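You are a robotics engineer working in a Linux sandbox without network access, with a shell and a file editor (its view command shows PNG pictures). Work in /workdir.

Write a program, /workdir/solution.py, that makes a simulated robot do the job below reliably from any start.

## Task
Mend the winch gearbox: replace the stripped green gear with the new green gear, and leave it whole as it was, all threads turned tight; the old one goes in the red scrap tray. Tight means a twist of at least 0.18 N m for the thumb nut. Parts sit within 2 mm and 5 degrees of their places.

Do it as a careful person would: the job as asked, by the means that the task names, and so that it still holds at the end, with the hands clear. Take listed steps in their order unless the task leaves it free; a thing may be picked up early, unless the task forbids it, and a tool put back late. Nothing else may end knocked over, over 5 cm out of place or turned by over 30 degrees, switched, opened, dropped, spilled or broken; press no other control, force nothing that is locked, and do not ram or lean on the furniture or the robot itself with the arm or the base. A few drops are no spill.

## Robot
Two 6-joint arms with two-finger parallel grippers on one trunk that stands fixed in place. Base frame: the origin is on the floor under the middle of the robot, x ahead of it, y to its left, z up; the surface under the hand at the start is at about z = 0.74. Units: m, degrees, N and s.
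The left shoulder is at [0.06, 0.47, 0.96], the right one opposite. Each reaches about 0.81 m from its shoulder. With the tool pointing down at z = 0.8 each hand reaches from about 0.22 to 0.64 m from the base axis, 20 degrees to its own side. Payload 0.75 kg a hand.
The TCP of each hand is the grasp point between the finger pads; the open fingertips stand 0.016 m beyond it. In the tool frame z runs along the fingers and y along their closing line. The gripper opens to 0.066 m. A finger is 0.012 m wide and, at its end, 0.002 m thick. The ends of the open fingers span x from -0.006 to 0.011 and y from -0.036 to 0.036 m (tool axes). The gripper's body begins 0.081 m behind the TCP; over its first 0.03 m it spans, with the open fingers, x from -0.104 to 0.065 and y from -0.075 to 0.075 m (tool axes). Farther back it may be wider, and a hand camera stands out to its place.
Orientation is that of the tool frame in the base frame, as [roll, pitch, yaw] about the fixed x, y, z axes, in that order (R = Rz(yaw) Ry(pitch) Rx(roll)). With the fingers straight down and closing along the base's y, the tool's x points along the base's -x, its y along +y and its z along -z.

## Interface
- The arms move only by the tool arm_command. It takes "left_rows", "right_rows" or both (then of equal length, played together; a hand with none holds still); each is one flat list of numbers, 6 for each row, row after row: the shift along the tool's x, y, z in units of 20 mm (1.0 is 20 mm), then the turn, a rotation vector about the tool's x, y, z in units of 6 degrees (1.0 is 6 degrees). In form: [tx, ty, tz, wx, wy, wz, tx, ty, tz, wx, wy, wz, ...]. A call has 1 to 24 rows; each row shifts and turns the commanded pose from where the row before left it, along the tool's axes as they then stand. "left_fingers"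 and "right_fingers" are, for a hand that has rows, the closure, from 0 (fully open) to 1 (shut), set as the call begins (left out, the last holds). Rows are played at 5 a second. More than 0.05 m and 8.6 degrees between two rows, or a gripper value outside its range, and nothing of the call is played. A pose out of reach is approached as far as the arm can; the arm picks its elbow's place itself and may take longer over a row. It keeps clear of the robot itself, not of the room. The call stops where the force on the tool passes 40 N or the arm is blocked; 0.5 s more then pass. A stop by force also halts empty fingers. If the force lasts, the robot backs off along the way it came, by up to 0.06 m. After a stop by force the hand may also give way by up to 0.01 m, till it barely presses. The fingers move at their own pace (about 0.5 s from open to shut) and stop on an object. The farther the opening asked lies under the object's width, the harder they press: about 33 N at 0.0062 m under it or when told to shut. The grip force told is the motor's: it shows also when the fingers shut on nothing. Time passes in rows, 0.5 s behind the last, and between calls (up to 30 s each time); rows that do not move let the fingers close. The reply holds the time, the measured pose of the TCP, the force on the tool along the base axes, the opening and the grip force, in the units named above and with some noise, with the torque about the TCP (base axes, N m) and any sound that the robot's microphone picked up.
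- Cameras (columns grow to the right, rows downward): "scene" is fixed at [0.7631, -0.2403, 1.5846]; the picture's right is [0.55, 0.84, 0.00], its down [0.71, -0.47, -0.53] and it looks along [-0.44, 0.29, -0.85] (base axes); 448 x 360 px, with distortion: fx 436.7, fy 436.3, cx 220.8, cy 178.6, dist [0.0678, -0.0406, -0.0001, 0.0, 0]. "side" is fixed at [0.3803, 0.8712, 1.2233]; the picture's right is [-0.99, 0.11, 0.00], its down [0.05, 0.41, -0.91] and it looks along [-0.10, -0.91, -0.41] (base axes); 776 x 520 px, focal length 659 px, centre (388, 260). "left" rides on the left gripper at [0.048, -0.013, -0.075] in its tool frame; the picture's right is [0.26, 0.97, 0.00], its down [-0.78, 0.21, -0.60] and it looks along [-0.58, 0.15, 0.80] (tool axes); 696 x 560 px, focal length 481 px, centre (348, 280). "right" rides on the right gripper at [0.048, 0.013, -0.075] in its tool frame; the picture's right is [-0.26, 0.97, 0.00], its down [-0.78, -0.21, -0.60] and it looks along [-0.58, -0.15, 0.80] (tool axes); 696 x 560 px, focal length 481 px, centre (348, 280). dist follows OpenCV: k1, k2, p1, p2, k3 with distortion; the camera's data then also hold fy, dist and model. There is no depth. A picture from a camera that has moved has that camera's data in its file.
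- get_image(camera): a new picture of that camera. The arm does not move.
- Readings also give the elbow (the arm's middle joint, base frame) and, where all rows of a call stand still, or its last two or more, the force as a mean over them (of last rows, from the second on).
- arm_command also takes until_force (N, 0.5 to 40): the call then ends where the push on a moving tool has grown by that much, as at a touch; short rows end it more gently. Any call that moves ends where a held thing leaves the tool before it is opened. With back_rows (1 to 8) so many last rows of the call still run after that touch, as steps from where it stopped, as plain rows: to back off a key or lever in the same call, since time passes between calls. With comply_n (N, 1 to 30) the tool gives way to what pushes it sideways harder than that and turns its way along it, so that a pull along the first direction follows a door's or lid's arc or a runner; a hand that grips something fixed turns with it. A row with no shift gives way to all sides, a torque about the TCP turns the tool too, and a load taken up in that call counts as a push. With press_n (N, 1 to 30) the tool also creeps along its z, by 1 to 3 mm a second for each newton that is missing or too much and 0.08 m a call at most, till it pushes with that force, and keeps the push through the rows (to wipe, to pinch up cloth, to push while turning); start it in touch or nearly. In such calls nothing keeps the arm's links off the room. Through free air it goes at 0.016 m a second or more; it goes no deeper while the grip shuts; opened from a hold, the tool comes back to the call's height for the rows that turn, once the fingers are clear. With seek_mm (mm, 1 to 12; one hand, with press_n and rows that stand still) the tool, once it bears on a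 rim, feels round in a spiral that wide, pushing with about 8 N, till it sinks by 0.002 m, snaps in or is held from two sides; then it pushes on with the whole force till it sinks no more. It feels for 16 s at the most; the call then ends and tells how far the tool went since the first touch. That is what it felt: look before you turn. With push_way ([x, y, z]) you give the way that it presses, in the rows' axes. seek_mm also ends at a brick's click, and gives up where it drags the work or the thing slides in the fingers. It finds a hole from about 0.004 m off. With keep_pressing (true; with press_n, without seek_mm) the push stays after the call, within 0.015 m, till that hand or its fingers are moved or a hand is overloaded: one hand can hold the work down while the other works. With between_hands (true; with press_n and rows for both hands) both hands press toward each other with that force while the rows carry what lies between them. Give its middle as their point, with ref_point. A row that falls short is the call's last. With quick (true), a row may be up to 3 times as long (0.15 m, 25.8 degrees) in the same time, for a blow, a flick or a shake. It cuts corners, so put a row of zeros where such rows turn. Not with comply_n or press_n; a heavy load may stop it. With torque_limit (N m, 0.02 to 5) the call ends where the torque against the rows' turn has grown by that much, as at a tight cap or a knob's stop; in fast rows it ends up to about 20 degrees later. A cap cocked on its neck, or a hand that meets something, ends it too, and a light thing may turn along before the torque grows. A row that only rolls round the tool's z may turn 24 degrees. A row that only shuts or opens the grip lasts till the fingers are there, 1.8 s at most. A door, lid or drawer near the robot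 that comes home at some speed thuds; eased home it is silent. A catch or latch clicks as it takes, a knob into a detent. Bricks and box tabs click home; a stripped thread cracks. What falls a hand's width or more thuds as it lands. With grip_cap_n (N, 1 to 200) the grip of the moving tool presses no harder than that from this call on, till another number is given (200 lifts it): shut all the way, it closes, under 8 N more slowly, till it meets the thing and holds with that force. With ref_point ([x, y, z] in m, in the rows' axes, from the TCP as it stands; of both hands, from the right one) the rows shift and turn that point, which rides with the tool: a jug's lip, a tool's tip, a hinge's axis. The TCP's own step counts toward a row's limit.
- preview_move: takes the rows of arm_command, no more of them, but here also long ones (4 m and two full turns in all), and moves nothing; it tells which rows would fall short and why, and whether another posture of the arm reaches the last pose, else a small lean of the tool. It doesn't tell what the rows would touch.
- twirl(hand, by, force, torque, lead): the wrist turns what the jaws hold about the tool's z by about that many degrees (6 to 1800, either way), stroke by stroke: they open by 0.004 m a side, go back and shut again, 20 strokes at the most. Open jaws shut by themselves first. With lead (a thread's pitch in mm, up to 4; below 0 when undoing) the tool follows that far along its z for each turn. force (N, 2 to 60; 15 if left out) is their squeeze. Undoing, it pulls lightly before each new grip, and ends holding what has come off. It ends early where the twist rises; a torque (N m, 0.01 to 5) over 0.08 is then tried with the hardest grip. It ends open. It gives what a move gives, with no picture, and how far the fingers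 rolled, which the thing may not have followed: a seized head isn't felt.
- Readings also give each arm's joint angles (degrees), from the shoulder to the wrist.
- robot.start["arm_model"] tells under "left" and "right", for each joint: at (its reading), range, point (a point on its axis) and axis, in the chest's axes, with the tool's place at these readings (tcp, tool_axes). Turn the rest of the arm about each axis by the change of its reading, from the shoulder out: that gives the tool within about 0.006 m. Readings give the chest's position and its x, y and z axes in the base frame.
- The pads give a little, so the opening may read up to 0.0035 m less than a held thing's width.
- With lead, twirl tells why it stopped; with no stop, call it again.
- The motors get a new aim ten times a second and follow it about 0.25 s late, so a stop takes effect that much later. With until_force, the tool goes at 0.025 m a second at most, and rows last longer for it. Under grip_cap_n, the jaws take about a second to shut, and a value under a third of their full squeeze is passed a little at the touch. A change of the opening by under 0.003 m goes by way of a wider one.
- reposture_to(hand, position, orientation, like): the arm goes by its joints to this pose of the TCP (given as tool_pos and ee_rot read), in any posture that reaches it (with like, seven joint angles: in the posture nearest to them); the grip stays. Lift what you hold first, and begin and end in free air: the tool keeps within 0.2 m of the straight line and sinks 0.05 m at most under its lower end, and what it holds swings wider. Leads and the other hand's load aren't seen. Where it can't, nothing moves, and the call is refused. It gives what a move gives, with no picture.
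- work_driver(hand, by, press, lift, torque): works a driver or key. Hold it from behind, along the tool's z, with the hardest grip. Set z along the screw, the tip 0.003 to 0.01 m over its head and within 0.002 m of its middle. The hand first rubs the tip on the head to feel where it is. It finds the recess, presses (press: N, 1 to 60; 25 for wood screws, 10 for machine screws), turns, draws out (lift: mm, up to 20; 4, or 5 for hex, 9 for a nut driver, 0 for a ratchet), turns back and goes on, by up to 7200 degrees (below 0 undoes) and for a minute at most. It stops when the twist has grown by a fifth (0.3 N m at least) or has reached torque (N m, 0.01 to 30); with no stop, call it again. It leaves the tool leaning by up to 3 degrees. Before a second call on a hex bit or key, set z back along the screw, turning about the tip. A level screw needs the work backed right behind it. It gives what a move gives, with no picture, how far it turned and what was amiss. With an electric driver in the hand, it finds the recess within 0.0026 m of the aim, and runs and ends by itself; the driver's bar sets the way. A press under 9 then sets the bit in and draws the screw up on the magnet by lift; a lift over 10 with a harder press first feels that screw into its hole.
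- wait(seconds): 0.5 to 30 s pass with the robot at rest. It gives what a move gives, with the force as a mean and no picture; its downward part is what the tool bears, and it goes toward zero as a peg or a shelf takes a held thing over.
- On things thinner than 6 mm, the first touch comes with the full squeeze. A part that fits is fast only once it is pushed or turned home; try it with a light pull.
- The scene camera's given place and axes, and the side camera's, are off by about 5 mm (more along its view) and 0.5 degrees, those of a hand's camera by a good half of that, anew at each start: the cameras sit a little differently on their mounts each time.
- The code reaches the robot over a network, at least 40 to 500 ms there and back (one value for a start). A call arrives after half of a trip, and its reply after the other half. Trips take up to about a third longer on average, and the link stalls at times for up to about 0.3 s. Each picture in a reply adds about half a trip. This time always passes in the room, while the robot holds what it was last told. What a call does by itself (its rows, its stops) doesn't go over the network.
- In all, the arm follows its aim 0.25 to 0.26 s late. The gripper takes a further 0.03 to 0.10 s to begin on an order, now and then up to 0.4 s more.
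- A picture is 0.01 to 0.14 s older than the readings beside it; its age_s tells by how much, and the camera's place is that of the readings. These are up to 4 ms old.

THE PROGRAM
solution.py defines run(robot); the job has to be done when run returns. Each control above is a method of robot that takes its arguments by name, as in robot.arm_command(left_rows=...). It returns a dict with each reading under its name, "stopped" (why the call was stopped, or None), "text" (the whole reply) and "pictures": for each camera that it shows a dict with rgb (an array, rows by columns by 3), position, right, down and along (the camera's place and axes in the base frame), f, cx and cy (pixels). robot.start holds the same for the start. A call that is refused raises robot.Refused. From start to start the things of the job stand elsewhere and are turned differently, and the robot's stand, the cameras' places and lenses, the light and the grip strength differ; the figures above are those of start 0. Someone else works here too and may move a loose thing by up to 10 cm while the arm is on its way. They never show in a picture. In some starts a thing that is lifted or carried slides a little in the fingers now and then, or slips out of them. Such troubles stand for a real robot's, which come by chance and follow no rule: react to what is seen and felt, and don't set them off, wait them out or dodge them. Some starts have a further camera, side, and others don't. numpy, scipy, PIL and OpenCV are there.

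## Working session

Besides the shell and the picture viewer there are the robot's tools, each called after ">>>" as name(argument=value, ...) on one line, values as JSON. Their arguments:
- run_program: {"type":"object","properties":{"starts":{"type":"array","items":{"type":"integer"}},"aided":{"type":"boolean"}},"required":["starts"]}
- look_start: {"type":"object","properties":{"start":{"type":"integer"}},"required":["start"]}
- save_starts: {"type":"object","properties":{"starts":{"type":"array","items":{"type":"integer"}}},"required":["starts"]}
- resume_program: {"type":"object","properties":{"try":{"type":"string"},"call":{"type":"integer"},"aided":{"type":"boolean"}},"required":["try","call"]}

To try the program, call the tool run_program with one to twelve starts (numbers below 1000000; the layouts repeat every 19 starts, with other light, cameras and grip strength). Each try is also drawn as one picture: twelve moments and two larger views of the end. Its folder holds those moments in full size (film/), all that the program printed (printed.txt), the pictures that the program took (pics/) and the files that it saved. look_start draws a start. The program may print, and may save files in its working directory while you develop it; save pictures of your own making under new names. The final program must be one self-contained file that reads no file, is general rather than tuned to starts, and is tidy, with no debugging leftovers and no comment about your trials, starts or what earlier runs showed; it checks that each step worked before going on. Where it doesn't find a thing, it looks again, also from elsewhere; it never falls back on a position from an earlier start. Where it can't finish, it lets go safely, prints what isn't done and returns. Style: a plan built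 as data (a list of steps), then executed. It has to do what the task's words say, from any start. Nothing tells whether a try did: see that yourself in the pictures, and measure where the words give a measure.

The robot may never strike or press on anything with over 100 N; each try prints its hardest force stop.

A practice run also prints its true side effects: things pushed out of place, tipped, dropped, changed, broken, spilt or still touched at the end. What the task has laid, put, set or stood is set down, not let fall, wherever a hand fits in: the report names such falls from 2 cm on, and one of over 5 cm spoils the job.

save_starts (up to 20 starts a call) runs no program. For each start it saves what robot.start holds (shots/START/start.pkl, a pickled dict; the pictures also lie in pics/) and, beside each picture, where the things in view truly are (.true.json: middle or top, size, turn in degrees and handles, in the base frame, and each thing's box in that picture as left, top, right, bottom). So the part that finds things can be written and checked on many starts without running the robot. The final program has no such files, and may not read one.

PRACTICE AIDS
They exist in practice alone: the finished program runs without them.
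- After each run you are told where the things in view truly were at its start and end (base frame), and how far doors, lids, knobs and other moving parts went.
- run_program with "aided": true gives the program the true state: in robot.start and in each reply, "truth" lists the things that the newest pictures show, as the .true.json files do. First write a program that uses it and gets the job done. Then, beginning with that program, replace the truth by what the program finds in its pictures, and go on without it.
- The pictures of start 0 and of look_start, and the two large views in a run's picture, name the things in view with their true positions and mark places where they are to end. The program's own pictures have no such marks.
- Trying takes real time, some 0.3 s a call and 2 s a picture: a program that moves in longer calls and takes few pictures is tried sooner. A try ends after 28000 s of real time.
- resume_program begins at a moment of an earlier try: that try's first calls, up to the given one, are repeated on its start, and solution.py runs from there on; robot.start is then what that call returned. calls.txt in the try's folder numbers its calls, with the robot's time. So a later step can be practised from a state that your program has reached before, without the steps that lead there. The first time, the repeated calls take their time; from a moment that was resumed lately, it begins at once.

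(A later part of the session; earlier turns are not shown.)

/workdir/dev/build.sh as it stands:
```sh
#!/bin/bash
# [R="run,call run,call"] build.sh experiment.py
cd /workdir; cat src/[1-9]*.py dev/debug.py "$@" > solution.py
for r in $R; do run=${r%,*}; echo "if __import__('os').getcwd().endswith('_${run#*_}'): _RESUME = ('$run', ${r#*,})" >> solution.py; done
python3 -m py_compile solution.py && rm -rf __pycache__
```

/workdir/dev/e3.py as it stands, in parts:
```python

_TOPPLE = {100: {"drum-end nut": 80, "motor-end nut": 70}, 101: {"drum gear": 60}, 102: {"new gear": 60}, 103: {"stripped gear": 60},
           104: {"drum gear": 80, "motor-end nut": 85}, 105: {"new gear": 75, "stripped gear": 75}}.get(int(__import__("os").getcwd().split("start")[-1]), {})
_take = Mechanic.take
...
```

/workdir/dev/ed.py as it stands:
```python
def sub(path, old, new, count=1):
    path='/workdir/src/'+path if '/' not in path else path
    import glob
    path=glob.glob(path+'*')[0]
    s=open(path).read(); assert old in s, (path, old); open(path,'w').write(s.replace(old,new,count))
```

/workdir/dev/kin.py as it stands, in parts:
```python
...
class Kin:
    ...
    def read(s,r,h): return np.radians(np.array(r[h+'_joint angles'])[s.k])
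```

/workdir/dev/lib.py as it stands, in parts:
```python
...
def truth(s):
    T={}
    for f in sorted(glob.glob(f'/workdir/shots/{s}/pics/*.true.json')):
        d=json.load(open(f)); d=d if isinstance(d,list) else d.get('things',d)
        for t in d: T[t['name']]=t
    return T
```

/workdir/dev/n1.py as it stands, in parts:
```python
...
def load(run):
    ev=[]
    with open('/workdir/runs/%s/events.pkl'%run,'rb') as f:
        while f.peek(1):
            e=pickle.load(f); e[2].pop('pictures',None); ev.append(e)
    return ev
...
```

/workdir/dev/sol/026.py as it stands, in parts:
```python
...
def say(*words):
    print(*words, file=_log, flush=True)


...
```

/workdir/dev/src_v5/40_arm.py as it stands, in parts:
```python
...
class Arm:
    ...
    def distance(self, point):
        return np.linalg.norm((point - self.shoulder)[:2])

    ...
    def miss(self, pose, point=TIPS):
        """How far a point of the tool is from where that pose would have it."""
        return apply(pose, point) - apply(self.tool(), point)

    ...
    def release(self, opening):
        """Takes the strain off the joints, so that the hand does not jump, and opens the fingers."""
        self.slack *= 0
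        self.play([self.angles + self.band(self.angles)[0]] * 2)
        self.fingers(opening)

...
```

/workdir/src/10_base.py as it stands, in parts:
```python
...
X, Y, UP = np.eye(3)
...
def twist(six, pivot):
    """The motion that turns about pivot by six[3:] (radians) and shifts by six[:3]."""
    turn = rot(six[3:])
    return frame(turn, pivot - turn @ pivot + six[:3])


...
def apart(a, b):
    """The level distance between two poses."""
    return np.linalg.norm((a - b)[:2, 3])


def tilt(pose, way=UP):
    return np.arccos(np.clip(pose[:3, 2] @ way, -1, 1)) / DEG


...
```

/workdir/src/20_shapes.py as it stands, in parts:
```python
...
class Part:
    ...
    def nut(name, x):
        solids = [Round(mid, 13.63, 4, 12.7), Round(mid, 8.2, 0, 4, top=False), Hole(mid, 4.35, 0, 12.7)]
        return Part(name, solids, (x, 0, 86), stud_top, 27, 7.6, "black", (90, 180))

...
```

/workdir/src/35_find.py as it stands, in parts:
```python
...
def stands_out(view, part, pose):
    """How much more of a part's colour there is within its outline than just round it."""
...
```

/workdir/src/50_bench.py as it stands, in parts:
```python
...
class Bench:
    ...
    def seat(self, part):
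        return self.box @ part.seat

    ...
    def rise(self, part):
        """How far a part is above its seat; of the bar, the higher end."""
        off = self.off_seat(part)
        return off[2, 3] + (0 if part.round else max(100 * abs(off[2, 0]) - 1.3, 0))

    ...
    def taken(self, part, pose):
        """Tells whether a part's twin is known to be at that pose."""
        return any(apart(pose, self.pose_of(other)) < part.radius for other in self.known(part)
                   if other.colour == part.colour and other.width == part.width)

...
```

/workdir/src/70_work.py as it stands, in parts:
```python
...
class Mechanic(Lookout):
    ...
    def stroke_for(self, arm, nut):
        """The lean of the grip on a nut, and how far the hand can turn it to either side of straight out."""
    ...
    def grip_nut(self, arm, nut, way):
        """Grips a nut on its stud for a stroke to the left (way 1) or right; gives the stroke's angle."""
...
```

```bash
cd /workdir && python - <<'E'
import sys; sys.path.insert(0,'dev')
from ed import sub
sub('40','''        if tilt(start, -UP) < 12:
            count''','''        if not self.swings():
            count''')
sub('40','''    def turn(self, by, pivot, rise=0.0):
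        """Turns the hand to the left about the vertical: by the wrist alone unless the hand leans."""
''','''    def swings(self):
        """Tells whether the hand leans so far that it takes the whole arm to turn it about the vertical."""
        return tilt(self.tool(), -UP) > 20

    def turn(self, by, pivot, rise=0.0):
        """Turns the hand to the left about the vertical."""
''')
sub('70','''    def stroke_for(self, arm, nut):
        """The lean of the grip on a nut, and how far the hand can turn it to either side of straight out."""
        at = self.seat(nut)[:3, 3]
        if arm.distance(at) < 600:
            return 0, 155
''','''    def stroke_for(self, arm, nut, tightening=False):
        """The lean of the grip on a nut, and how far the hand can turn it to either side of straight out.

        A far nut is swung by the whole arm, but tightened in short strokes of the wrist, which feels the twist.
        """
        at = self.seat(nut)[:3, 3]
        if arm.distance(at) < 600:
            return 0, 155
        if tightening:
            return 0, 28
''')
sub('70','''        lean, half = self.stroke_for(arm, nut)

        def tool():''','''        lean, half = self.stroke_for(arm, nut, way < 0 and self.rise(nut) < 1)

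        def tool():''')
sub('70','''abs(tilt(arm.tool(), -UP) - lean) < 8:''','''arm.swings() == bool(lean):''')
sub('70','''        for _ in range(45):
            left = self.grip_nut(arm, nut, -1)
''','''        for _ in range(60):
            left = self.grip_nut(arm, nut, -1)
''')
sub('70','''                firm += self.rise(nut) < 2 and torque > self.FIRM
''','''                firm += self.rise(nut) < 2 and torque > self.FIRM and not arm.swings()
''')
E
python - <<'E'
import sys; sys.path.insert(0,'/workdir/dev')
from lib import *
import numpy as np
out=[]
for s in range(19):
    T=truth(s); c=T['gearbox case']; a=np.radians(c['yaw'])
    for e in (-1,1):
        p=1000*np.array(c['centre'][:2])+e*100*np.array([np.cos(a),np.sin(a)])
        out.append((round(min(np.linalg.norm(p-(60,470)),np.linalg.norm(p-(60,-470)))),s))
print(sorted(out)[::-1][:10])
E
grep -n "REACH =" src/40_arm.py; grep CHECKPOINT runs/030_start34/log.txt runs/029_start23/log.txt | grep "screw on" | cut -c1-100
```

```text
[(634, 4), (622, 15), (593, 10), (583, 1), (578, 5), (576, 11), (561, 12), (555, 8), (551, 2), (543, 17)]
11:    REACH = 597.0                                                 # from shoulder to wrist, the elbow still bent
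runs/030_start34/log.txt:CHECKPOINT 445 step 10 screw on the motor-end nut clock 807 cpu 45
runs/030_start34/log.txt:CHECKPOINT 716 step 11 screw on the drum-end nut clock 1273 cpu 54
runs/029_start23/log.txt:CHECKPOINT 459 step 10 screw on the motor-end nut clock 982 cpu 60
runs/029_start23/log.txt:CHECKPOINT 668 step 11 screw on the drum-end nut clock 1413 cpu 68
```

```bash
cd /workdir && python - <<'E'
import sys; sys.path.insert(0,'dev')
from ed import sub
sub('40','''-UP) > 20
''','''-UP) > 22.5
''')
sub('70','''        if np.linalg.norm(arm.miss(tool())) < 8 and arm.swings() == bool(lean):
            arm.release(nut.width + 18)
            say("      released", arm.miss(tool()))
''','''        in_place = np.linalg.norm(arm.miss(tool())) < 8 and arm.swings() == bool(lean)
        if arm.opening < nut.width + 15:
            arm.release(nut.width + 18)
        if in_place:
            say("      released", arm.miss(tool()))
''')
E
cat > /tmp/e.py <<'E'
s=open('/workdir/dev/e3.py').read()
a=s.index('_TOPPLE = '); b=s.index('.get(int(')
s=s[:a]+'''_TOPPLE = {100: {"drum-end nut": 80, "motor-end nut": 70}, 104: {"drum gear": 80, "motor-end nut": 85}, 106: {"drum-end nut": 85, "motor-end nut": 85, "drum gear": 88},
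           107: {"new gear": 88, "drum gear": 88, "drum-end nut": 75}}'''+s[b:]
open('/workdir/dev/e3.py','w').write(s)
E
python /tmp/e.py; dev/build.sh dev/e3.py; cp -r src dev/src_v6; python -c "print([s%19 for s in (100,104,106,107,110,118,108,109,111,112)])"
```

```text
[5, 9, 11, 12, 15, 4, 13, 14, 16, 17]
```

>>> run_program(starts=[100,104,106,107,110,118,108,109], aided=true)

```text
start 100: the program ran to its end; ended at 998 s after 502 calls; force stops 0; side effects: none; picture: runs/031_start100/film.png
truly, at the start (base frame, m): gearbox case middle [0.342, 0.054, 0.786], turned -43.0 degrees; orange gear middle [0.329, 0.067, 0.795], turned -43.0 degrees; green gear middle [0.352, 0.279, 0.767], turned -117.0 degrees; blue drum gear middle [0.382, 0.017, 0.804], turned -43.0 degrees; bridge bar middle [0.342, 0.054, 0.822], turned -43.0 degrees; thumb nut middle [0.269, 0.123, 0.832], turned -43.0 degrees; thumb nut middle [0.415, -0.014, 0.832], turned -43.0 degrees; stripped green gear middle [0.357, 0.043, 0.8], turned -43.0 degrees; winch scrap top [0.317, -0.166, 0.744], turned 50.0 degrees; red scrap tray middle [0.317, -0.166, 0.755], turned 50.0 degrees; peg board middle [0.392, 0.236, 0.752], turned -90.0 degrees; forty-tooth gear middle [0.53, 0.179, 0.747], turned -126.0 degrees; twenty-four-tooth gear middle [0.53, 0.12, 0.747], turned -50.0 degrees; thirty-six-tooth gear middle [0.53, 0.061, 0.747], turned -78.0 degrees; gears tray middle [0.56, 0.12, 0.76], turned -90.0 degrees; model wheel middle [0.544, -0.1, 0.755], turned -58.0 degrees
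truly, at the end (base frame, m): gearbox case middle [0.338, 0.054, 0.786], turned -47.0 degrees; orange gear middle [0.325, 0.067, 0.795], turned -49.0 degrees; green gear middle [0.35, 0.041, 0.8], turned -157.0 degrees; blue drum gear middle [0.375, 0.014, 0.804], turned -46.0 degrees; bridge bar middle [0.338, 0.054, 0.822], turned -47.0 degrees; thumb nut middle [0.269, 0.127, 0.832], turned -136.0 degrees; thumb nut middle [0.406, -0.019, 0.832], turned -118.0 degrees; stripped green gear middle [0.317, -0.166, 0.761], turned -56.0 degrees; winch scrap top [0.317, -0.166, 0.744], turned 50.0 degrees; programming lead plug middle [0.482, 0.669, 0.968], turned -90.0 degrees; main mouse middle [0.366, 0.624, 0.761], turned -48.0 degrees; main mouse second button middle [0.396, 0.631, 0.767], slid to -0.0 (shut 0.0, open 0.001); hard mouse pad middle [0.337, 0.643, 0.741], turned -87.0 degrees; memory stick middle [0.484, 0.434, 0.744], turned -70.0 degrees; generator crank middle [0.613, -0.5, 0.823], turned to -0.0 degrees (shut 0.0, open 360.0); generator pinion middle [0.623, -0.535, 0.84], turned to 0.0 degrees (shut 0.0, open 360.0)
truly, parts that move: main mouse second button slides from 0 (shut) to 1 (open) mm: -0 at the start, -0 to -0 on the way, -0 at the end; tower power button slides from 0 (shut) to 2 (open) mm: -0 at the start, -0 to -0 on the way, -0 at the end; generator crank turns from 0 (shut) to 360 (open) degrees: -0 at the start, -0 to -0 on the way, -0 at the end; top drawer slides from 0 (shut) to 380 (open) mm: 0 at the start, 0 to 0 on the way, 0 at the end; generator pinion turns from 0 (shut) to 360 (open) degrees: 0 at the start, 0 to 0 on the way, 0 at the end
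unscrew the drum-end nut: TOPPLED drum-end nut
unscrew the motor-end nut: TOPPLED motor-end nut
Reached step 13 of 13

start 104: the program ran to its end; ended at 942 s after 551 calls; force stops 0; side effects: none; picture: runs/031_start104/film.png
truly, at the start (base frame, m): gearbox case middle [0.379, -0.157, 0.786], turned -101.0 degrees; orange gear middle [0.383, -0.139, 0.795], turned -101.0 degrees; green gear middle [0.385, 0.178, 0.764], turned -152.0 degrees; blue drum gear middle [0.369, -0.21, 0.804], turned -101.0 degrees; bridge bar middle [0.379, -0.157, 0.822], turned -101.0 degrees; thumb nut middle [0.398, -0.058, 0.832], turned -101.0 degrees; thumb nut middle [0.361, -0.255, 0.832], turned -101.0 degrees; stripped green gear middle [0.378, -0.175, 0.8], turned -101.0 degrees; winch scrap top [0.41, -0.366, 0.744], turned -83.0 degrees; peg board middle [0.418, 0.126, 0.752], turned -83.0 degrees; red scrap tray middle [0.41, -0.366, 0.755], turned -83.0 degrees; twenty-four-tooth gear middle [0.58, 0.02, 0.747], turned -50.0 degrees; nine-hole beam middle [0.56, -0.36, 0.745], turned -28.0 degrees; forty-tooth gear middle [0.58, 0.079, 0.747], turned -126.0 degrees; thirty-six-tooth gear middle [0.58, -0.039, 0.747], turned -78.0 degrees; thirty-six-tooth gear middle [0.59, -0.44, 0.743], turned -90.0 degrees
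truly, at the end (base frame, m): gearbox case middle [0.377, -0.158, 0.786], turned -100.0 degrees; orange gear middle [0.38, -0.14, 0.795], turned -100.0 degrees; green gear middle [0.374, -0.176, 0.8], turned 65.0 degrees; blue drum gear middle [0.368, -0.212, 0.804], turned 100.0 degrees; bridge bar middle [0.377, -0.158, 0.822], turned -100.0 degrees; thumb nut middle [0.393, -0.06, 0.832], turned 105.0 degrees; thumb nut middle [0.36, -0.257, 0.832], turned 163.0 degrees; stripped green gear middle [0.415, -0.366, 0.761], turned -127.0 degrees; winch scrap top [0.411, -0.366, 0.744], turned -83.0 degrees; main mouse middle [0.416, 0.524, 0.761], turned -48.0 degrees; main mouse second button middle [0.446, 0.531, 0.767], slid to -0.0 (shut 0.0, open 0.001); hard mouse pad middle [0.387, 0.543, 0.741], turned -87.0 degrees; red scrap tray middle [0.411, -0.366, 0.755], turned -83.0 degrees; memory stick middle [0.534, 0.334, 0.744], turned -70.0 degrees; nine-hole beam middle [0.56, -0.36, 0.745], turned -28.0 degrees; thirty-six-tooth gear middle [0.59, -0.44, 0.743], turned -90.0 degrees
truly, parts that move: main mouse second button slides from 0 (shut) to 1 (open) mm: -0 at the start, -0 to -0 on the way, -0 at the end; main mouse wheel turns from 0 (shut) to 360 (open) degrees: -0 at the start, -0 to -0 on the way, -0 at the end; main mouse main button slides from 0 (shut) to 1 (open) mm: -0 at the start, -0 to -0 on the way, -0 at the end; tower power button slides from 0 (shut) to 2 (open) mm: -0 at the start, -0 to -0 on the way, -0 at the end; generator crank turns from 0 (shut) to 360 (open) degrees: -0 at the start, -0 to -0 on the way, -0 at the end; generator pinion turns from 0 (shut) to 360 (open) degrees: 0 at the start, 0 to 0 on the way, 0 at the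 end; top drawer slides from 0 (shut) to 380 (open) mm: 0 at the start, 0 to 0 on the way, 0 at the end
unscrew the motor-end nut: TOPPLED motor-end nut
take off the drum gear: TOPPLED drum gear
Reached step 13 of 13

start 106: the program ran to its end; ended at 1225 s after 646 calls; force stops 0; side effects: winch scrap was pushed out of place; picture: runs/031_start106/film.png
truly, at the start (base frame, m): gearbox case middle [0.413, -0.05, 0.786], turned -110.0 degrees; orange gear middle [0.419, -0.033, 0.795], turned -110.0 degrees; green gear middle [0.341, 0.271, 0.767], turned 122.0 degrees; blue drum gear middle [0.394, -0.101, 0.804], turned -110.0 degrees; bridge bar middle [0.413, -0.05, 0.822], turned -110.0 degrees; thumb nut middle [0.446, 0.044, 0.832], turned -110.0 degrees; thumb nut middle [0.379, -0.144, 0.832], turned -110.0 degrees; stripped green gear middle [0.409, -0.068, 0.8], turned -110.0 degrees; winch scrap top [0.479, -0.28, 0.744], turned -87.0 degrees; red scrap tray middle [0.479, -0.28, 0.755], turned -87.0 degrees; peg board middle [0.425, 0.29, 0.752], turned -100.0 degrees; nine-hole beam middle [0.61, -0.26, 0.745], turned -28.0 degrees; thirty-six-tooth gear middle [0.64, -0.34, 0.743], turned -90.0 degrees; twenty-four-tooth gear middle [0.63, 0.12, 0.747], turned -50.0 degrees; thirty-six-tooth gear middle [0.63, 0.061, 0.747], turned -78.0 degrees; forty-tooth gear middle [0.63, 0.179, 0.747], turned -126.0 degrees
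truly, at the end (base frame, m): gearbox case middle [0.413, -0.046, 0.786], turned -109.0 degrees; orange gear middle [0.419, -0.028, 0.795], turned -110.0 degrees; green gear middle [0.407, -0.063, 0.8], turned 28.0 degrees; blue drum gear middle [0.432, -0.16, 0.77], turned 135.0 degrees; bridge bar middle [0.471, -0.581, 0.744], turned 46.0 degrees; thumb nut middle [0.412, 0.187, 0.746], turned 15.0 degrees; thumb nut middle [0.451, -0.482, 0.746], turned 133.0 degrees; stripped green gear middle [0.477, -0.264, 0.761], turned 138.0 degrees; winch scrap top [0.45, -0.268, 0.744], turned -126.0 degrees; main mouse middle [0.466, 0.624, 0.761], turned -48.0 degrees; programming lead plug middle [0.582, 0.669, 0.968], turned -90.0 degrees; hard mouse pad middle [0.437, 0.643, 0.741], turned -87.0 degrees; peg board middle [0.425, 0.29, 0.752], turned -100.0 degrees; main mouse second button middle [0.496, 0.631, 0.767], slid to -0.0 (shut 0.0, open 0.001); red scrap tray middle [0.45, -0.268, 0.755], turned -126.0 degrees; memory stick middle [0.584, 0.434, 0.744], turned -70.0 degrees
truly, parts that move: main mouse second button slides from 0 (shut) to 1 (open) mm: -0 at the start, -0 to -0 on the way, -0 at the end; generator crank turns from 0 (shut) to 360 (open) degrees: -0 at the start, -0 to -0 on the way, -0 at the end; main mouse main button slides from 0 (shut) to 1 (open) mm: -0 at the start, -0 to -0 on the way, -0 at the end; main mouse wheel turns from 0 (shut) to 360 (open) degrees: -0 at the start, -0 to -0 on the way, -0 at the end; top drawer slides from 0 (shut) to 380 (open) mm: 0 at the start, 0 to 0 on the way, 0 at the end; generator pinion turns from 0 (shut) to 360 (open) degrees: 0 at the start, 0 to 0 on the way, 0 at the end; disc tray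 slides from 0 (shut) to 140 (open) mm: 0 at the start, 0 to 0 on the way, 0 at the end
unscrew the drum-end nut: TOPPLED drum-end nut
unscrew the motor-end nut: TOPPLED motor-end nut
take off the drum gear: TOPPLED drum gear
fit the drum gear: the drum gear is no longer where it was
fit the drum gear: the fingers missed the drum gear
fit the drum gear: the drum gear is not to be seen
fit the drum gear: the drum gear is not to be seen
fit the drum gear: the drum gear is not to be seen
fit the drum gear: the drum gear is not to be seen
fit the drum gear: the drum gear is not to be seen
fit the drum gear: the drum gear is not to be seen
fit the drum gear: the drum gear is not to be seen
fit the drum gear: the left hand cannot reach [592.  52. 788.]
Not done from fit the drum gear

start 107: the program ran to its end; ended at 1139 s after 661 calls; force stops 0; side effects: none; picture: runs/031_start107/film.png
truly, at the start (base frame, m): gearbox case middle [0.394, -0.121, 0.786], turned -91.0 degrees; orange gear middle [0.394, -0.103, 0.795], turned -91.0 degrees; green gear middle [0.364, 0.163, 0.77], turned -46.0 degrees; blue drum gear middle [0.393, -0.175, 0.804], turned -91.0 degrees; bridge bar middle [0.394, -0.121, 0.822], turned -91.0 degrees; thumb nut middle [0.395, -0.021, 0.832], turned -91.0 degrees; thumb nut middle [0.393, -0.221, 0.832], turned -91.0 degrees; stripped green gear middle [0.396, -0.139, 0.8], turned -91.0 degrees; winch scrap top [0.41, -0.373, 0.744], turned -81.0 degrees; red scrap tray middle [0.41, -0.373, 0.755], turned -81.0 degrees; nine-hole beam middle [0.56, -0.31, 0.745], turned -28.0 degrees; thirty-six-tooth gear middle [0.59, -0.39, 0.743], turned -90.0 degrees; peg board middle [0.421, 0.204, 0.752], turned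 -81.0 degrees; thirty-six-tooth gear middle [0.58, 0.011, 0.747], turned -78.0 degrees; generator crank middle [0.663, -0.55, 0.823], turned to -0.0 degrees (shut 0.0, open 360.0); twenty-four-tooth gear middle [0.58, 0.07, 0.747], turned -50.0 degrees
truly, at the end (base frame, m): gearbox case middle [0.386, -0.121, 0.786], turned -87.0 degrees; orange gear middle [0.385, -0.103, 0.795], turned -86.0 degrees; green gear middle [0.387, -0.139, 0.8], turned -34.0 degrees; blue drum gear middle [0.388, -0.176, 0.804], turned -134.0 degrees; bridge bar middle [0.386, -0.121, 0.822], turned -87.0 degrees; thumb nut middle [0.381, -0.021, 0.832], turned 179.0 degrees; thumb nut middle [0.391, -0.221, 0.832], turned 173.0 degrees; stripped green gear middle [0.414, -0.377, 0.761], turned -114.0 degrees; winch scrap top [0.41, -0.373, 0.744], turned -81.0 degrees; red scrap tray middle [0.41, -0.373, 0.755], turned -81.0 degrees; main mouse middle [0.416, 0.574, 0.761], turned -48.0 degrees; main mouse second button middle [0.446, 0.581, 0.767], slid to -0.0 (shut 0.0, open 0.001); hard mouse pad middle [0.387, 0.593, 0.741], turned -87.0 degrees; memory stick middle [0.534, 0.384, 0.744], turned -70.0 degrees; thirty-six-tooth gear middle [0.59, -0.39, 0.743], turned -90.0 degrees; nine-hole beam middle [0.56, -0.31, 0.745], turned -28.0 degrees
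truly, parts that move: generator crank turns from 0 (shut) to 360 (open) degrees: -0 at the start, -15.8 to -0 on the way, -15.8 at the end; main mouse second button slides from 0 (shut) to 1 (open) mm: -0 at the start, -0 to -0 on the way, -0 at the end; main mouse wheel turns from 0 (shut) to 360 (open) degrees: -0 at the start, -0 to -0 on the way, -0 at the end; main mouse main button slides from 0 (shut) to 1 (open) mm: -0 at the start, -0 to -0 on the way, -0 at the end; tower power button slides from 0 (shut) to 2 (open) mm: -0 at the start, -0 to -0 on the way, -0 at the end; generator pinion turns from 0 (shut) to 360 (open) degrees: 0 at the start, 0 to 39.4 on the way, 39.4 at the end; kitchen scale tare button slides from 0 (shut) to 2 (open) mm: -0 at the start, -0 to -0 on the way, -0 at the end; top drawer slides from 0 (shut) to 380 (open) mm: 0 at the start, 0 to 0 on the way, 0 at the end
unscrew the drum-end nut: TOPPLED drum-end nut
take off the drum gear: TOPPLED drum gear
fit the new gear: TOPPLED new gear
fit the new gear: the fingers do not get round the new gear
fit the new gear: the fingers do not get round the new gear
fit the new gear: the fingers do not get round the new gear
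Reached step 13 of 13

start 110: the program ran to its end; ended at 1263 s after 695 calls; force stops 0; side effects: none; picture: runs/031_start110/film.png
truly, at the start (base frame, m): gearbox case middle [0.403, -0.068, 0.786], turned -134.0 degrees; orange gear middle [0.415, -0.054, 0.795], turned -134.0 degrees; green gear middle [0.352, 0.088, 0.769], turned -83.0 degrees; blue drum gear middle [0.365, -0.107, 0.804], turned -134.0 degrees; bridge bar middle [0.403, -0.068, 0.822], turned -134.0 degrees; thumb nut middle [0.472, 0.005, 0.832], turned -134.0 degrees; thumb nut middle [0.334, -0.14, 0.832], turned -134.0 degrees; stripped green gear middle [0.392, -0.082, 0.8], turned -134.0 degrees; winch scrap top [0.395, -0.274, 0.744], turned 103.0 degrees; peg board middle [0.38, 0.141, 0.752], turned -65.0 degrees; red scrap tray middle [0.395, -0.274, 0.755], turned 103.0 degrees; twenty-four-tooth gear middle [0.58, 0.02, 0.747], turned -50.0 degrees; forty-tooth gear middle [0.58, 0.079, 0.747], turned -126.0 degrees; thirty-six-tooth gear middle [0.58, -0.039, 0.747], turned -78.0 degrees; gears tray middle [0.61, 0.02, 0.76], turned -90.0 degrees; forty-tooth gear middle [0.64, 0.02, 0.747], turned -95.0 degrees
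truly, at the end (base frame, m): gearbox case middle [0.397, -0.069, 0.786], turned -132.0 degrees; orange gear middle [0.409, -0.055, 0.795], turned -134.0 degrees; green gear middle [0.385, -0.082, 0.8], turned -91.0 degrees; blue drum gear middle [0.36, -0.109, 0.804], turned -133.0 degrees; bridge bar middle [0.397, -0.068, 0.822], turned -132.0 degrees; thumb nut middle [0.464, 0.005, 0.832], turned 38.0 degrees; thumb nut middle [0.33, -0.142, 0.832], turned 135.0 degrees; stripped green gear middle [0.399, -0.272, 0.761], turned -152.0 degrees; winch scrap top [0.395, -0.274, 0.744], turned 103.0 degrees; main mouse middle [0.416, 0.524, 0.761], turned -48.0 degrees; main mouse second button middle [0.446, 0.531, 0.767], slid to -0.0 (shut 0.0, open 0.001); hard mouse pad middle [0.387, 0.543, 0.741], turned -87.0 degrees; red scrap tray middle [0.395, -0.274, 0.755], turned 103.0 degrees; memory stick middle [0.534, 0.334, 0.744], turned -70.0 degrees; nine-hole beam middle [0.56, -0.36, 0.745], turned -28.0 degrees; thirty-six-tooth gear middle [0.59, -0.44, 0.743], turned -90.0 degrees
truly, parts that move: main mouse second button slides from 0 (shut) to 1 (open) mm: -0 at the start, -0 to -0 on the way, -0 at the end; main mouse wheel turns from 0 (shut) to 360 (open) degrees: -0 at the start, -0 to -0 on the way, -0 at the end; main mouse main button slides from 0 (shut) to 1 (open) mm: -0 at the start, -0 to -0 on the way, -0 at the end; tower power button slides from 0 (shut) to 2 (open) mm: -0 at the start, -0 to -0 on the way, -0 at the end; generator crank turns from 0 (shut) to 360 (open) degrees: -0 at the start, -0 to -0 on the way, -0 at the end; top drawer slides from 0 (shut) to 380 (open) mm: 0 at the start, 0 to 0 on the way, 0 at the end; generator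 pinion turns from 0 (shut) to 360 (open) degrees: 0 at the start, 0 to 0 on the way, 0 at the end
Reached step 13 of 13

start 118: the program ran to its end; ended at 1460 s after 788 calls; force stops 0; side effects: none; picture: runs/031_start118/film.png
truly, at the start (base frame, m): gearbox case middle [0.479, -0.094, 0.786], turned -97.0 degrees; orange gear middle [0.481, -0.076, 0.795], turned -97.0 degrees; green gear middle [0.461, 0.157, 0.765], turned 129.0 degrees; blue drum gear middle [0.472, -0.148, 0.804], turned -97.0 degrees; bridge bar middle [0.479, -0.094, 0.822], turned -97.0 degrees; thumb nut middle [0.492, 0.005, 0.832], turned -97.0 degrees; thumb nut middle [0.466, -0.194, 0.832], turned -97.0 degrees; stripped green gear middle [0.479, -0.113, 0.8], turned -97.0 degrees; winch scrap top [0.466, -0.357, 0.744], turned -81.0 degrees; red scrap tray middle [0.466, -0.357, 0.755], turned -81.0 degrees; peg board middle [0.447, 0.209, 0.752], turned -85.0 degrees
truly, at the end (base frame, m): gearbox case middle [0.474, -0.09, 0.786], turned -100.0 degrees; orange gear middle [0.478, -0.072, 0.795], turned -98.0 degrees; green gear middle [0.471, -0.108, 0.8], turned 65.0 degrees; blue drum gear middle [0.465, -0.144, 0.804], turned -107.0 degrees; bridge bar middle [0.475, -0.09, 0.822], turned -100.0 degrees; thumb nut middle [0.491, 0.008, 0.832], turned -73.0 degrees; thumb nut middle [0.457, -0.189, 0.832], turned 175.0 degrees; stripped green gear middle [0.47, -0.357, 0.761], turned -111.0 degrees; winch scrap top [0.466, -0.357, 0.744], turned -81.0 degrees; programming lead plug middle [0.582, 0.619, 0.968], turned -90.0 degrees; main mouse middle [0.466, 0.574, 0.761], turned -48.0 degrees; red scrap tray middle [0.466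, -0.357, 0.755], turned -81.0 degrees; hard mouse pad middle [0.437, 0.593, 0.741], turned -87.0 degrees; main mouse second button middle [0.496, 0.581, 0.767], slid to -0.0 (shut 0.0, open 0.001); memory stick middle [0.584, 0.384, 0.744], turned -70.0 degrees; peg board middle [0.447, 0.209, 0.752], turned -85.0 degrees
truly, parts that move: main mouse second button slides from 0 (shut) to 1 (open) mm: -0 at the start, -0 to -0 on the way, -0 at the end; main mouse main button slides from 0 (shut) to 1 (open) mm: -0 at the start, -0 to -0 on the way, -0 at the end; main mouse wheel turns from 0 (shut) to 360 (open) degrees: -0 at the start, -0 to -0 on the way, -0 at the end; generator crank turns from 0 (shut) to 360 (open) degrees: -0 at the start, -0 to -0 on the way, -0 at the end
fit the new gear: the new gear is no longer where it was
Reached step 13 of 13

start 108: the program ran to its end; ended at 827 s after 482 calls; force stops 0; side effects: none; picture: runs/031_start108/film.png
truly, at the start (base frame, m): gearbox case middle [0.368, 0.026, 0.786], turned -131.0 degrees; orange gear middle [0.379, 0.04, 0.795], turned -131.0 degrees; green gear middle [0.342, 0.312, 0.765], turned 92.0 degrees; blue drum gear middle [0.332, -0.015, 0.804], turned -131.0 degrees; bridge bar middle [0.368, 0.026, 0.822], turned -131.0 degrees; thumb nut middle [0.433, 0.102, 0.832], turned -131.0 degrees; thumb nut middle [0.302, -0.049, 0.832], turned -131.0 degrees; stripped green gear middle [0.357, 0.011, 0.8], turned -131.0 degrees; winch scrap top [0.359, -0.26, 0.744], turned -106.0 degrees; peg board middle [0.374, 0.255, 0.752], turned -96.0 degrees; red scrap tray middle [0.359, -0.26, 0.755], turned -106.0 degrees; twenty-four-tooth gear middle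 [0.53, 0.17, 0.747], turned -50.0 degrees; forty-tooth gear middle [0.53, 0.229, 0.747], turned -126.0 degrees; thirty-six-tooth gear middle [0.53, 0.111, 0.747], turned -78.0 degrees; model wheel middle [0.544, -0.05, 0.755], turned -58.0 degrees; nine-hole beam middle [0.51, -0.21, 0.745], turned -28.0 degrees
truly, at the end (base frame, m): gearbox case middle [0.364, 0.023, 0.786], turned -129.0 degrees; orange gear middle [0.376, 0.037, 0.795], turned -128.0 degrees; green gear middle [0.353, 0.009, 0.8], turned 63.0 degrees; blue drum gear middle [0.33, -0.019, 0.804], turned -134.0 degrees; bridge bar middle [0.364, 0.023, 0.822], turned -129.0 degrees; thumb nut middle [0.427, 0.101, 0.832], turned 127.0 degrees; thumb nut middle [0.301, -0.055, 0.832], turned 140.0 degrees; stripped green gear middle [0.36, -0.263, 0.761], turned -165.0 degrees; winch scrap top [0.359, -0.26, 0.744], turned -106.0 degrees; programming lead plug middle [0.481, 0.719, 0.968], turned -90.0 degrees; memory stick middle [0.484, 0.484, 0.744], turned -70.0 degrees; disc tray middle [0.558, 0.682, 1.036], slid to 0.0 (shut 0.0, open 0.14); main mouse middle [0.366, 0.674, 0.761], turned -48.0 degrees; main mouse second button middle [0.396, 0.681, 0.767], slid to -0.0 (shut 0.0, open 0.001); red scrap tray middle [0.359, -0.26, 0.755], turned -106.0 degrees; hard mouse pad middle [0.337, 0.693, 0.741], turned -87.0 degrees
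truly, parts that move: generator pinion turns from 0 (shut) to 360 (open) degrees: 0 at the start, 0 to 0 on the way, 0 at the end; generator crank turns from 0 (shut) to 360 (open) degrees: -0 at the start, -0 to -0 on the way, -0 at the end; main mouse second button slides from 0 (shut) to 1 (open) mm: -0 at the start, -0 to -0 on the way, -0 at the end; tower power button slides from 0 (shut) to 2 (open) mm: -0 at the start, -0 to -0 on the way, -0 at the end; disc tray slides from 0 (shut) to 140 (open) mm: 0 at the start, 0 to 0 on the way, 0 at the end; main mouse main button slides from 0 (shut) to 1 (open) mm: -0 at the start, -0 to -0 on the way, -0 at the end
Reached step 13 of 13

start 109: the program ran to its end; ended at 838 s after 470 calls; force stops 0; side effects: none; picture: runs/031_start109/film.png
truly, at the start (base frame, m): gearbox case middle [0.27, 0.042, 0.786], turned -73.0 degrees; orange gear middle [0.265, 0.059, 0.795], turned -73.0 degrees; green gear middle [0.273, 0.233, 0.77], turned -105.0 degrees; blue drum gear middle [0.287, -0.01, 0.804], turned -73.0 degrees; bridge bar middle [0.27, 0.042, 0.822], turned -73.0 degrees; thumb nut middle [0.241, 0.138, 0.832], turned -73.0 degrees; thumb nut middle [0.3, -0.053, 0.832], turned -73.0 degrees; stripped green gear middle [0.278, 0.025, 0.8], turned -73.0 degrees; winch scrap top [0.343, -0.188, 0.744], turned 179.0 degrees; red scrap tray middle [0.343, -0.188, 0.755], turned 179.0 degrees; peg board middle [0.266, 0.244, 0.752], turned -94.0 degrees; forty-tooth gear middle [0.48, 0.179, 0.747], turned -126.0 degrees; model wheel middle [0.494, -0.1, 0.755], turned -58.0 degrees; fifteen-hole beam middle [0.478, 0.334, 0.749], turned -88.0 degrees; twenty-four-tooth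 gear middle [0.48, 0.12, 0.747], turned -50.0 degrees; nine-hole beam middle [0.46, -0.26, 0.745], turned -28.0 degrees
truly, at the end (base frame, m): gearbox case middle [0.265, 0.046, 0.786], turned -75.0 degrees; orange gear middle [0.261, 0.064, 0.795], turned -73.0 degrees; green gear middle [0.27, 0.029, 0.8], turned -118.0 degrees; blue drum gear middle [0.279, -0.007, 0.804], turned -74.0 degrees; bridge bar middle [0.265, 0.045, 0.822], turned -75.0 degrees; thumb nut middle [0.239, 0.142, 0.832], turned -175.0 degrees; thumb nut middle [0.291, -0.051, 0.832], turned -163.0 degrees; stripped green gear middle [0.347, -0.19, 0.761], turned -93.0 degrees; winch scrap top [0.343, -0.188, 0.744], turned 179.0 degrees; main mouse second button middle [0.346, 0.631, 0.767], slid to -0.0 (shut 0.0, open 0.001); main mouse middle [0.316, 0.624, 0.761], turned -48.0 degrees; memory stick middle [0.434, 0.434, 0.744], turned -70.0 degrees; main mouse wheel middle [0.337, 0.643, 0.767], turned to -0.0 degrees (shut 0.0, open 360.0); generator crank middle [0.563, -0.5, 0.823], turned to -0.0 degrees (shut 0.0, open 360.0); generator pinion middle [0.573, -0.535, 0.84], turned to 0.0 degrees (shut 0.0, open 360.0); hard mouse pad middle [0.287, 0.643, 0.741], turned -87.0 degrees
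truly, parts that move: generator crank turns from 0 (shut) to 360 (open) degrees: -0 at the start, -0 to -0 on the way, -0 at the end; main mouse second button slides from 0 (shut) to 1 (open) mm: -0 at the start, -0 to -0 on the way, -0 at the end; main mouse wheel turns from 0 (shut) to 360 (open) degrees: -0 at the start, -0 to -0 on the way, -0 at the end; tower power button slides from 0 (shut) to 2 (open) mm: -0 at the start, -0 to -0 on the way, -0 at the end; main mouse main button slides from 0 (shut) to 1 (open) mm: -0 at the start, -0 to -0 on the way, -0 at the end; generator pinion turns from 0 (shut) to 360 (open) degrees: 0 at the start, 0 to 0 on the way, 0 at the end
fit the drum gear: the drum gear is no longer where it was
Reached step 13 of 13
```

```bash
cd /workdir && python dev/n1.py 031_start110 10 | sed -e 's/grip [0-9.]* //' | tail -14 | cut -c1-100; python dev/n1.py 031_start118 10 | sed -e 's/grip [0-9.]* //' | tail -14 | cut -c1-100; for r in 106 107; do echo == $r; grep "^take\|TROUBLE\|set down\|not there\|  shut\|CHECKPOINT.*fit" runs/031_start$r/log.txt | sed -n '/TOPPLED drum gear/,/bridge/p' | sed -e 's/  */ /g; s/\[ /[/g' | cut -c1-110 | head -44; done
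```

```text
587 (17.0, 833.0, 0) w 26.2 hand yaw 108 Tz 0.05 roll 0.05 [13.3, -20.9, 0.8]
588 (-113.0, 833.0, 0) w 26.2 hand yaw -21 Tz 0.12 roll 0.05 [-17.5, 15.4, 2.6]
589 (-114.0, 833.0, 0) w 26.2 hand yaw -21 Tz 0.06 roll -0.03 [-2.4, 1.3, 0.6]
598 (-114.0, 833.0, 0) w 26.2 hand yaw 72 Tz 0.01 roll -0.02 [-7.3, 8.8, 1.7]
599 (-164.0, 832.0, 0) w 26.2 hand yaw 22 Tz 0.1 roll -0.14 [9.6, -10.5, 7.7]
600 (-168.0, 832.0, 0) w 26.6 hand yaw 18 Tz 0.08 roll -0.13 [-7.4, 6.8, 2.0]
601 (-168.0, 832.0, 0) w 26.6 hand yaw 18 Tz -0.04 roll 0.01 [2.7, -2.4, -1.0]
609 (-168.0, 833.0, 0) w 26.9 hand yaw 72 Tz 0.04 roll -0.03 [2.1, -2.2, -0.4]
610 (-180.0, 832.0, 0) w 26.9 hand yaw 58 Tz 0.22 roll -0.22 [5.8, -7.8, -0.4]
611 (177.0, 832.0, 0) w 26.9 hand yaw 54 Tz 0.31 roll -0.29 [9.3, -13.3, -0.2]
612 (176.0, 837.0, 1) w 26.6 hand yaw 48 Tz 0.25 roll -0.23 [-18.5, 20.9, -9.9]
613 (173.0, 836.0, 1) w 26.6 hand yaw 44 Tz 0.37 roll -0.36 [2.2, -4.5, -5.9]
614 (170.0, 836.0, 1) w 26.6 hand yaw 39 Tz 0.37 roll -0.39 [-2.1, 2.1, -6.1]
615 (170.0, 834.0, 0) w 26.6 hand yaw 39 Tz -0.07 roll 0.02 [-8.7, 10.9, -5.4]
659 (-125.0, 833.0, 0) w 26.5 hand yaw -14 Tz 0.15 roll 0.03 [-16.4, 10.7, 0.1]
660 (-125.0, 833.0, 0) w 26.5 hand yaw -14 Tz 0.15 roll -0.06 [-5.3, 4.5, 0.4]
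670 (-125.0, 833.0, 0) w 26.5 hand yaw 106 Tz -0.09 roll 0.02 [-2.7, 4.2, -2.8]
671 (116.0, 833.0, 0) w 26.2 hand yaw -13 Tz 0.2 roll -0.11 [-15.3, 8.7, -0.1]
672 (116.0, 833.0, 0) w 26.2 hand yaw -13 Tz -0.23 roll -0.08 [14.6, -10.7, 3.4]
683 (115.0, 833.0, 0) w 26.7 hand yaw 73 Tz -0.03 roll 0.04 [-13.9, 13.5, -0.2]
684 (64.0, 833.0, 0) w 26.7 hand yaw 19 Tz 0.06 roll -0.13 [-15.6, 15.4, 0.2]
685 (64.0, 833.0, 0) w 26.7 hand yaw 19 Tz 0.05 roll -0.10 [-15.8, 16.2, -5.8]
696 (64.0, 833.0, 0) w 27.0 hand yaw 73 Tz 0.03 roll 0.05 [-15.9, 15.3, -0.1]
697 (49.0, 832.0, 0) w 27.0 hand yaw 58 Tz 0.14 roll -0.16 [-1.2, 0.9, 3.1]
698 (35.0, 832.0, 0) w 26.7 hand yaw 44 Tz 0.26 roll -0.28 [-10.6, 9.3, -0.5]
699 (31.0, 832.0, 0) w 26.7 hand yaw 39 Tz 0.27 roll -0.35 [-5.5, 4.1, 1.7]
700 (27.0, 832.0, 0) w 26.7 hand yaw 35 Tz 0.38 roll -0.39 [-15.8, 14.9, 0.1]
701 (27.0, 832.0, 0) w 26.7 hand yaw 35 Tz 0.02 roll -0.00 [16.2, -15.2, 5.3]
== 106
TROUBLE take off the drum gear TOPPLED drum gear | call 230
take stripped gear right lean 0 roll 66 [406.28 -69.44 783. ] tilt 0
 shut 12.0 F [-2. -2.4 4.3]
 set down stripped gear [476.79 -283.52 744.3 ] height -0.1 F [2.5 0.9 10.2]
CHECKPOINT 260 step 7 fit the new gear clock 496 cpu 30
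take new gear left lean 21 roll 67 [344.96 268.91 741.15] tilt 0
 shut 12.2 F [1.6 -3.3 4.3]
CHECKPOINT 287 step 8 fit the drum gear clock 554 cpu 39
take drum gear right lean 90 roll 111 [444.59 -197.6 769.3 ] tilt 125
 not there [-4.56 -2.55 -13.72] F [2. 0.4 27.4]
TROUBLE fit the drum gear the drum gear is no longer where it was | call 302
take drum gear right lean 91 roll 106 [447.53 -194.57 767.16] tilt 126
 not there [-2.91 -3.73 -10.48] F [-3.8 -0.9 23.5]
 shut 2.9 F [2.6 1.4 0. ]
TROUBLE fit the drum gear the fingers missed the drum gear | call 334
TROUBLE fit the drum gear the drum gear is not to be seen | call 376
TROUBLE fit the drum gear the drum gear is not to be seen | call 416
TROUBLE fit the drum gear the drum gear is not to be seen | call 456
TROUBLE fit the drum gear the drum gear is not to be seen | call 496
TROUBLE fit the drum gear the drum gear is not to be seen | call 534
TROUBLE fit the drum gear the drum gear is not to be seen | call 574
TROUBLE fit the drum gear the drum gear is not to be seen | call 614
take drum gear left lean 113 roll 38 [593.08 50.18 777.63] tilt 148
 not there [-2.36 2.99 -9.49] F [-10.2 9.8 17.6]
TROUBLE fit the drum gear the left hand cannot reach [592. 52. 788.] | call 645
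== 107
TROUBLE take off the drum gear TOPPLED drum gear | call 220
take stripped gear right lean 0 roll 0 [386.79 -143.18 783. ] tilt 0
 shut 12.0 F [-1.3 -1.7 3.6]
 set down stripped gear [406.49 -376.66 744.3 ] height -1.2 F [0. -0.3 6.5]
CHECKPOINT 250 step 7 fit the new gear clock 445 cpu 29
take new gear right lean 24 roll -4 [362.99 160.8 746.75] tilt 11
 shut 12.7 F [-3.6 -6.9 -0.8]
TROUBLE fit the new gear TOPPLED new gear | call 272
take new gear right lean 0 roll 7 [585.43 -551.94 740.14] tilt 0
 not there [-3.46 0.11 -5.57] F [-11.9 1.8 13.9]
 not there [-3.8 0.65 -5.68] F [-4.2 1.1 10.4]
 not there [-2.97 0.71 -5.92] F [-12.9 2.1 11.3]
TROUBLE fit the new gear the fingers do not get round the new gear | call 306
take new gear right lean 0 roll -22 [585.38 -552.28 739.42] tilt 0
 not there [-4.41 0.8 -10.48] F [-3.1 1.6 14.5]
 not there [-3.49 0.7 -11.03] F [-4.3 0.8 14.2]
 not there [-4.82 0.66 -10.56] F [-4.6 2.1 12. ]
TROUBLE fit the new gear the fingers do not get round the new gear | call 342
take new gear right lean 0 roll 39 [585.65 -552.64 739.53] tilt 0
 not there [-4.69 1.03 -10.36] F [-16.8 2.1 13.9]
 not there [-4.25 0.68 -9.96] F [-16. 1.2 14.9]
 not there [-4.52 1.08 -9.68] F [-12.1 1.7 13. ]
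TROUBLE fit the new gear the fingers do not get round the new gear | call 378
take new gear right lean 0 roll -52 [585.81 -552.61 739.25] tilt 0
 shut 12.7 F [-13.5 2.9 3.8]
CHECKPOINT 408 step 8 fit the drum gear clock 702 cpu 45
take drum gear right lean 145 roll -7 [442.37 -633.51 764.25] tilt 180
 shut 54.0 F [-0.3 -0.1 2.3]
 set down drum gear [308. -280. 768.99] height 0.8 F [-2.6 -6.2 16. ]
take drum gear right lean 97 roll -44 [313.03 -290.18 767.32] tilt 125
 shut 54.5 F [1.6 -0.4 6.7]
 set down drum gear [308. -280. 763.83] height 1.5 F [-5.3 -3.1 15.5]
take drum gear right lean 0 roll -5 [317.72 -286.18 739.78] tilt 0
 shut 26.7 F [2.8 1.2 7.3]
CHECKPOINT 477 step 9 fit the bridge bar clock 822 cpu 54
```

```bash
cd /workdir && python - <<'E'
import sys; sys.path.insert(0,'dev')
from n1 import *
for run,a,b in (('031_start110',605,617),('031_start118',694,702)):
    ev=load(run)
    for i in range(a,b):
        n,ar,r=ev[i]
        if n=='arm_command': print(i,len(ar['left_rows'])//6,np.round(np.reshape(ar['left_rows'],(-1,6)).sum(0),2),r['left_joint angles'],r['left_tool_pos'],round(r['clock'],1))
E
sed -n 1,32p src/40_arm.py
```

```text
606 3 [ 0.34  0.1   1.29 -0.13  0.29 -0.02] [49.2, 60.3, 0.0, 32.4, -2.2, 80.2, 31.7] [0.4675, 0.0097, 0.8451] 1119.5
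607 3 [-0.24 -0.03 -1.01  0.08 -0.25  0.05] [49.2, 60.2, 0.0, 32.0, -2.5, 80.9, 31.7] [0.4676, 0.0111, 0.8478] 1120.8
608 2 [-0.02 -0.07  0.03  0.06 -0.02  0.01] [49.2, 60.2, 0.0, 32.3, -2.5, 80.3, 31.3] [0.4682, 0.0103, 0.8463] 1121.8
609 1 [0. 0. 0. 0. 0. 0.] [49.3, 59.8, 0.0, 32.9, -2.4, 80.3, 31.4] [0.4662, 0.0102, 0.8472] 1123.2
610 1 [0.  0.  0.  0.  0.  2.5] [49.2, 59.8, 0.0, 33.0, -2.3, 80.1, 18.0] [0.4668, 0.0107, 0.8465] 1124.2
611 1 [0.   0.   0.   0.   0.   0.83] [49.2, 59.8, 0.0, 33.0, -2.3, 80.0, 13.2] [0.467, 0.0106, 0.8466] 1124.9
612 1 [0.   0.   0.   0.   0.   0.83] [49.4, 59.9, 0.0, 32.0, -2.3, 80.9, 8.0] [0.4658, 0.0087, 0.8514] 1125.8
613 1 [0.   0.   0.   0.   0.   0.83] [49.3, 59.9, 0.0, 32.1, -2.2, 80.7, 3.4] [0.4663, 0.0086, 0.851] 1126.5
614 1 [0.   0.   0.   0.   0.   0.83] [49.3, 59.9, 0.0, 32.1, -2.2, 80.7, -1.1] [0.4666, 0.0086, 0.8508] 1127.3
615 2 [ 0.2  -0.1   0.44  0.04  0.19 -0.38] [49.2, 59.9, 0.0, 32.4, -2.2, 80.6, -1.3] [0.4665, 0.0097, 0.849] 1128.3
616 1 [0. 0. 0. 0. 0. 0.] [49.3, 59.9, 0.0, 32.2, -2.4, 80.9, -1.2] [0.4667, 0.0105, 0.8495] 1129.3
694 2 [ 0.06 -0.03 -0.    0.03  0.06  0.03] [44.7, 59.8, 0.0, 30.8, 6.2, 79.0, 27.8] [0.4897, 0.0152, 0.8611] 1302.6
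695 3 [ 0.16  0.19  0.96 -0.09  0.2  -0.02] [44.7, 60.4, 0.0, 31.2, 6.5, 78.4, 27.8] [0.4889, 0.0149, 0.853] 1303.9
696 1 [0. 0. 0. 0. 0. 0.] [44.7, 60.9, 0.0, 30.2, 6.6, 79.0, 27.7] [0.4888, 0.0144, 0.8531] 1305.0
697 1 [0.   0.   0.   0.   0.   2.67] [44.6, 60.4, 0.0, 31.3, 6.8, 78.1, 12.7] [0.489, 0.0144, 0.8527] 1305.8
698 1 [0.  0.  0.  0.  0.  2.5] [44.6, 60.4, 0.0, 31.3, 7.0, 78.2, -1.7] [0.4889, 0.0145, 0.8525] 1306.8
699 1 [0.   0.   0.   0.   0.   0.83] [44.6, 60.6, 0.0, 30.8, 7.0, 78.5, -6.2] [0.489, 0.0144, 0.8525] 1307.7
700 1 [0.   0.   0.   0.   0.   0.83] [44.6, 60.7, 0.0, 30.7, 7.0, 78.6, -10.9] [0.489, 0.0144, 0.8525] 1308.6
701 2 [-0.12 -0.03 -0.3   0.04 -0.1  -0.39] [44.5, 60.3, 0.0, 31.6, 7.1, 77.9, -11.3] [0.4892, 0.0144, 0.8525] 1309.7

# ---------------------------------------------------------------- arms

class Arm:
    """One arm: its calibrated kinematics, and moves that allow for the joints' friction."""
    JOINTS = [0, 1, 3, 4, 5, 6]
    SOFT = np.array([0.36, 0.36, 0.41, 1.5, 0.8, 4.5]) * DEG      # give for each N m
    SAG = np.array([0, -1.25, -0.55, 0, 0, 0]) * DEG              # give under the arm's own weight
    FRICTION = np.array([0.15, 1.0, 0.35, 0.12, 0.18, 0.13]) * DEG
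    FELT = np.diag(np.array([0.13, 0.28, 0.3, 0.18, 0.26, 0.3]) * DEG) ** 2
    REACH = 597.0                                                 # from shoulder to wrist, the elbow still bent
    # Calibration: joint offsets, base shift, sag of shoulder and elbow, twist of the camera's mount.
    PRIOR = np.r_[np.array([1.5, 1.0, 1.0, 3.0, 2.0, 3.0]) * DEG, 4, 4, 4, 0.6 * DEG, 0.6 * DEG,
                  3, 3, 3, np.full(3, 0.3 * DEG)]

    def __init__(self, robot, name, values):
        self.robot, self.name, self.values = robot, name, values
        start = robot.start
        model = start["arm_model"][name]
        chest = np.round(1000 * np.asarray(start["chest position"]))
        self.home = np.array(model["at"])[self.JOINTS] * DEG
        self.limits = np.array(model["range"])[self.JOINTS] * DEG
        self.points = 1000 * np.array(model["point"])[self.JOINTS] + chest
        self.axes = unit(np.array(model["axis"])[self.JOINTS])
        self.home_tool = frame(Rotation.from_matrix(np.array(model["tool_axes"]).T).as_matrix(),
                               1000 * np.array(model["tcp"]) + chest)
        self.shoulder = self.points[1]
        self.side = np.sign(self.shoulder[1])
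        self.spin = np.sign(self.axes[5] @ self.home_tool[:3, 2])
        self.mount = inv(self.home_tool) @ View(start["pictures"][name]).pose
        self.nudge = np.zeros(3)
        self.holding = None
```

```bash
cd /workdir && python - <<'E'
import sys; sys.path.insert(0,'dev')
from ed import sub
sub('50','''            shows = not part.topples or apart(pose, self.box) < 120 or stands_out(view, part, pose) > 0.25
            if score > (0.29 if part.toothed or part is self.tray else 0.34) and shows and not self.taken(part, pose):
                return pose
''','''            if score > (0.29 if part.toothed or part is self.tray else 0.34) and self.credible(view, part, pose):
                return pose
''')
sub('50','''    def likeliest(self, before, found):
''','''    def credible(self, view, part, pose):
        """Tells whether what a picture shows at that pose can be the part, and not something of a like outline."""
        rests = tilt(pose) < 50 or any(abs(tilt(pose) - lean) < 12 for lean in part.topples)
        shows = not part.topples or apart(pose, self.box) < 120 or stands_out(view, part, pose) > 0.25
        return rests and shows and not self.taken(part, pose)

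    def likeliest(self, before, found):
''')
E
dev/build.sh
```

```text
(no output)
```

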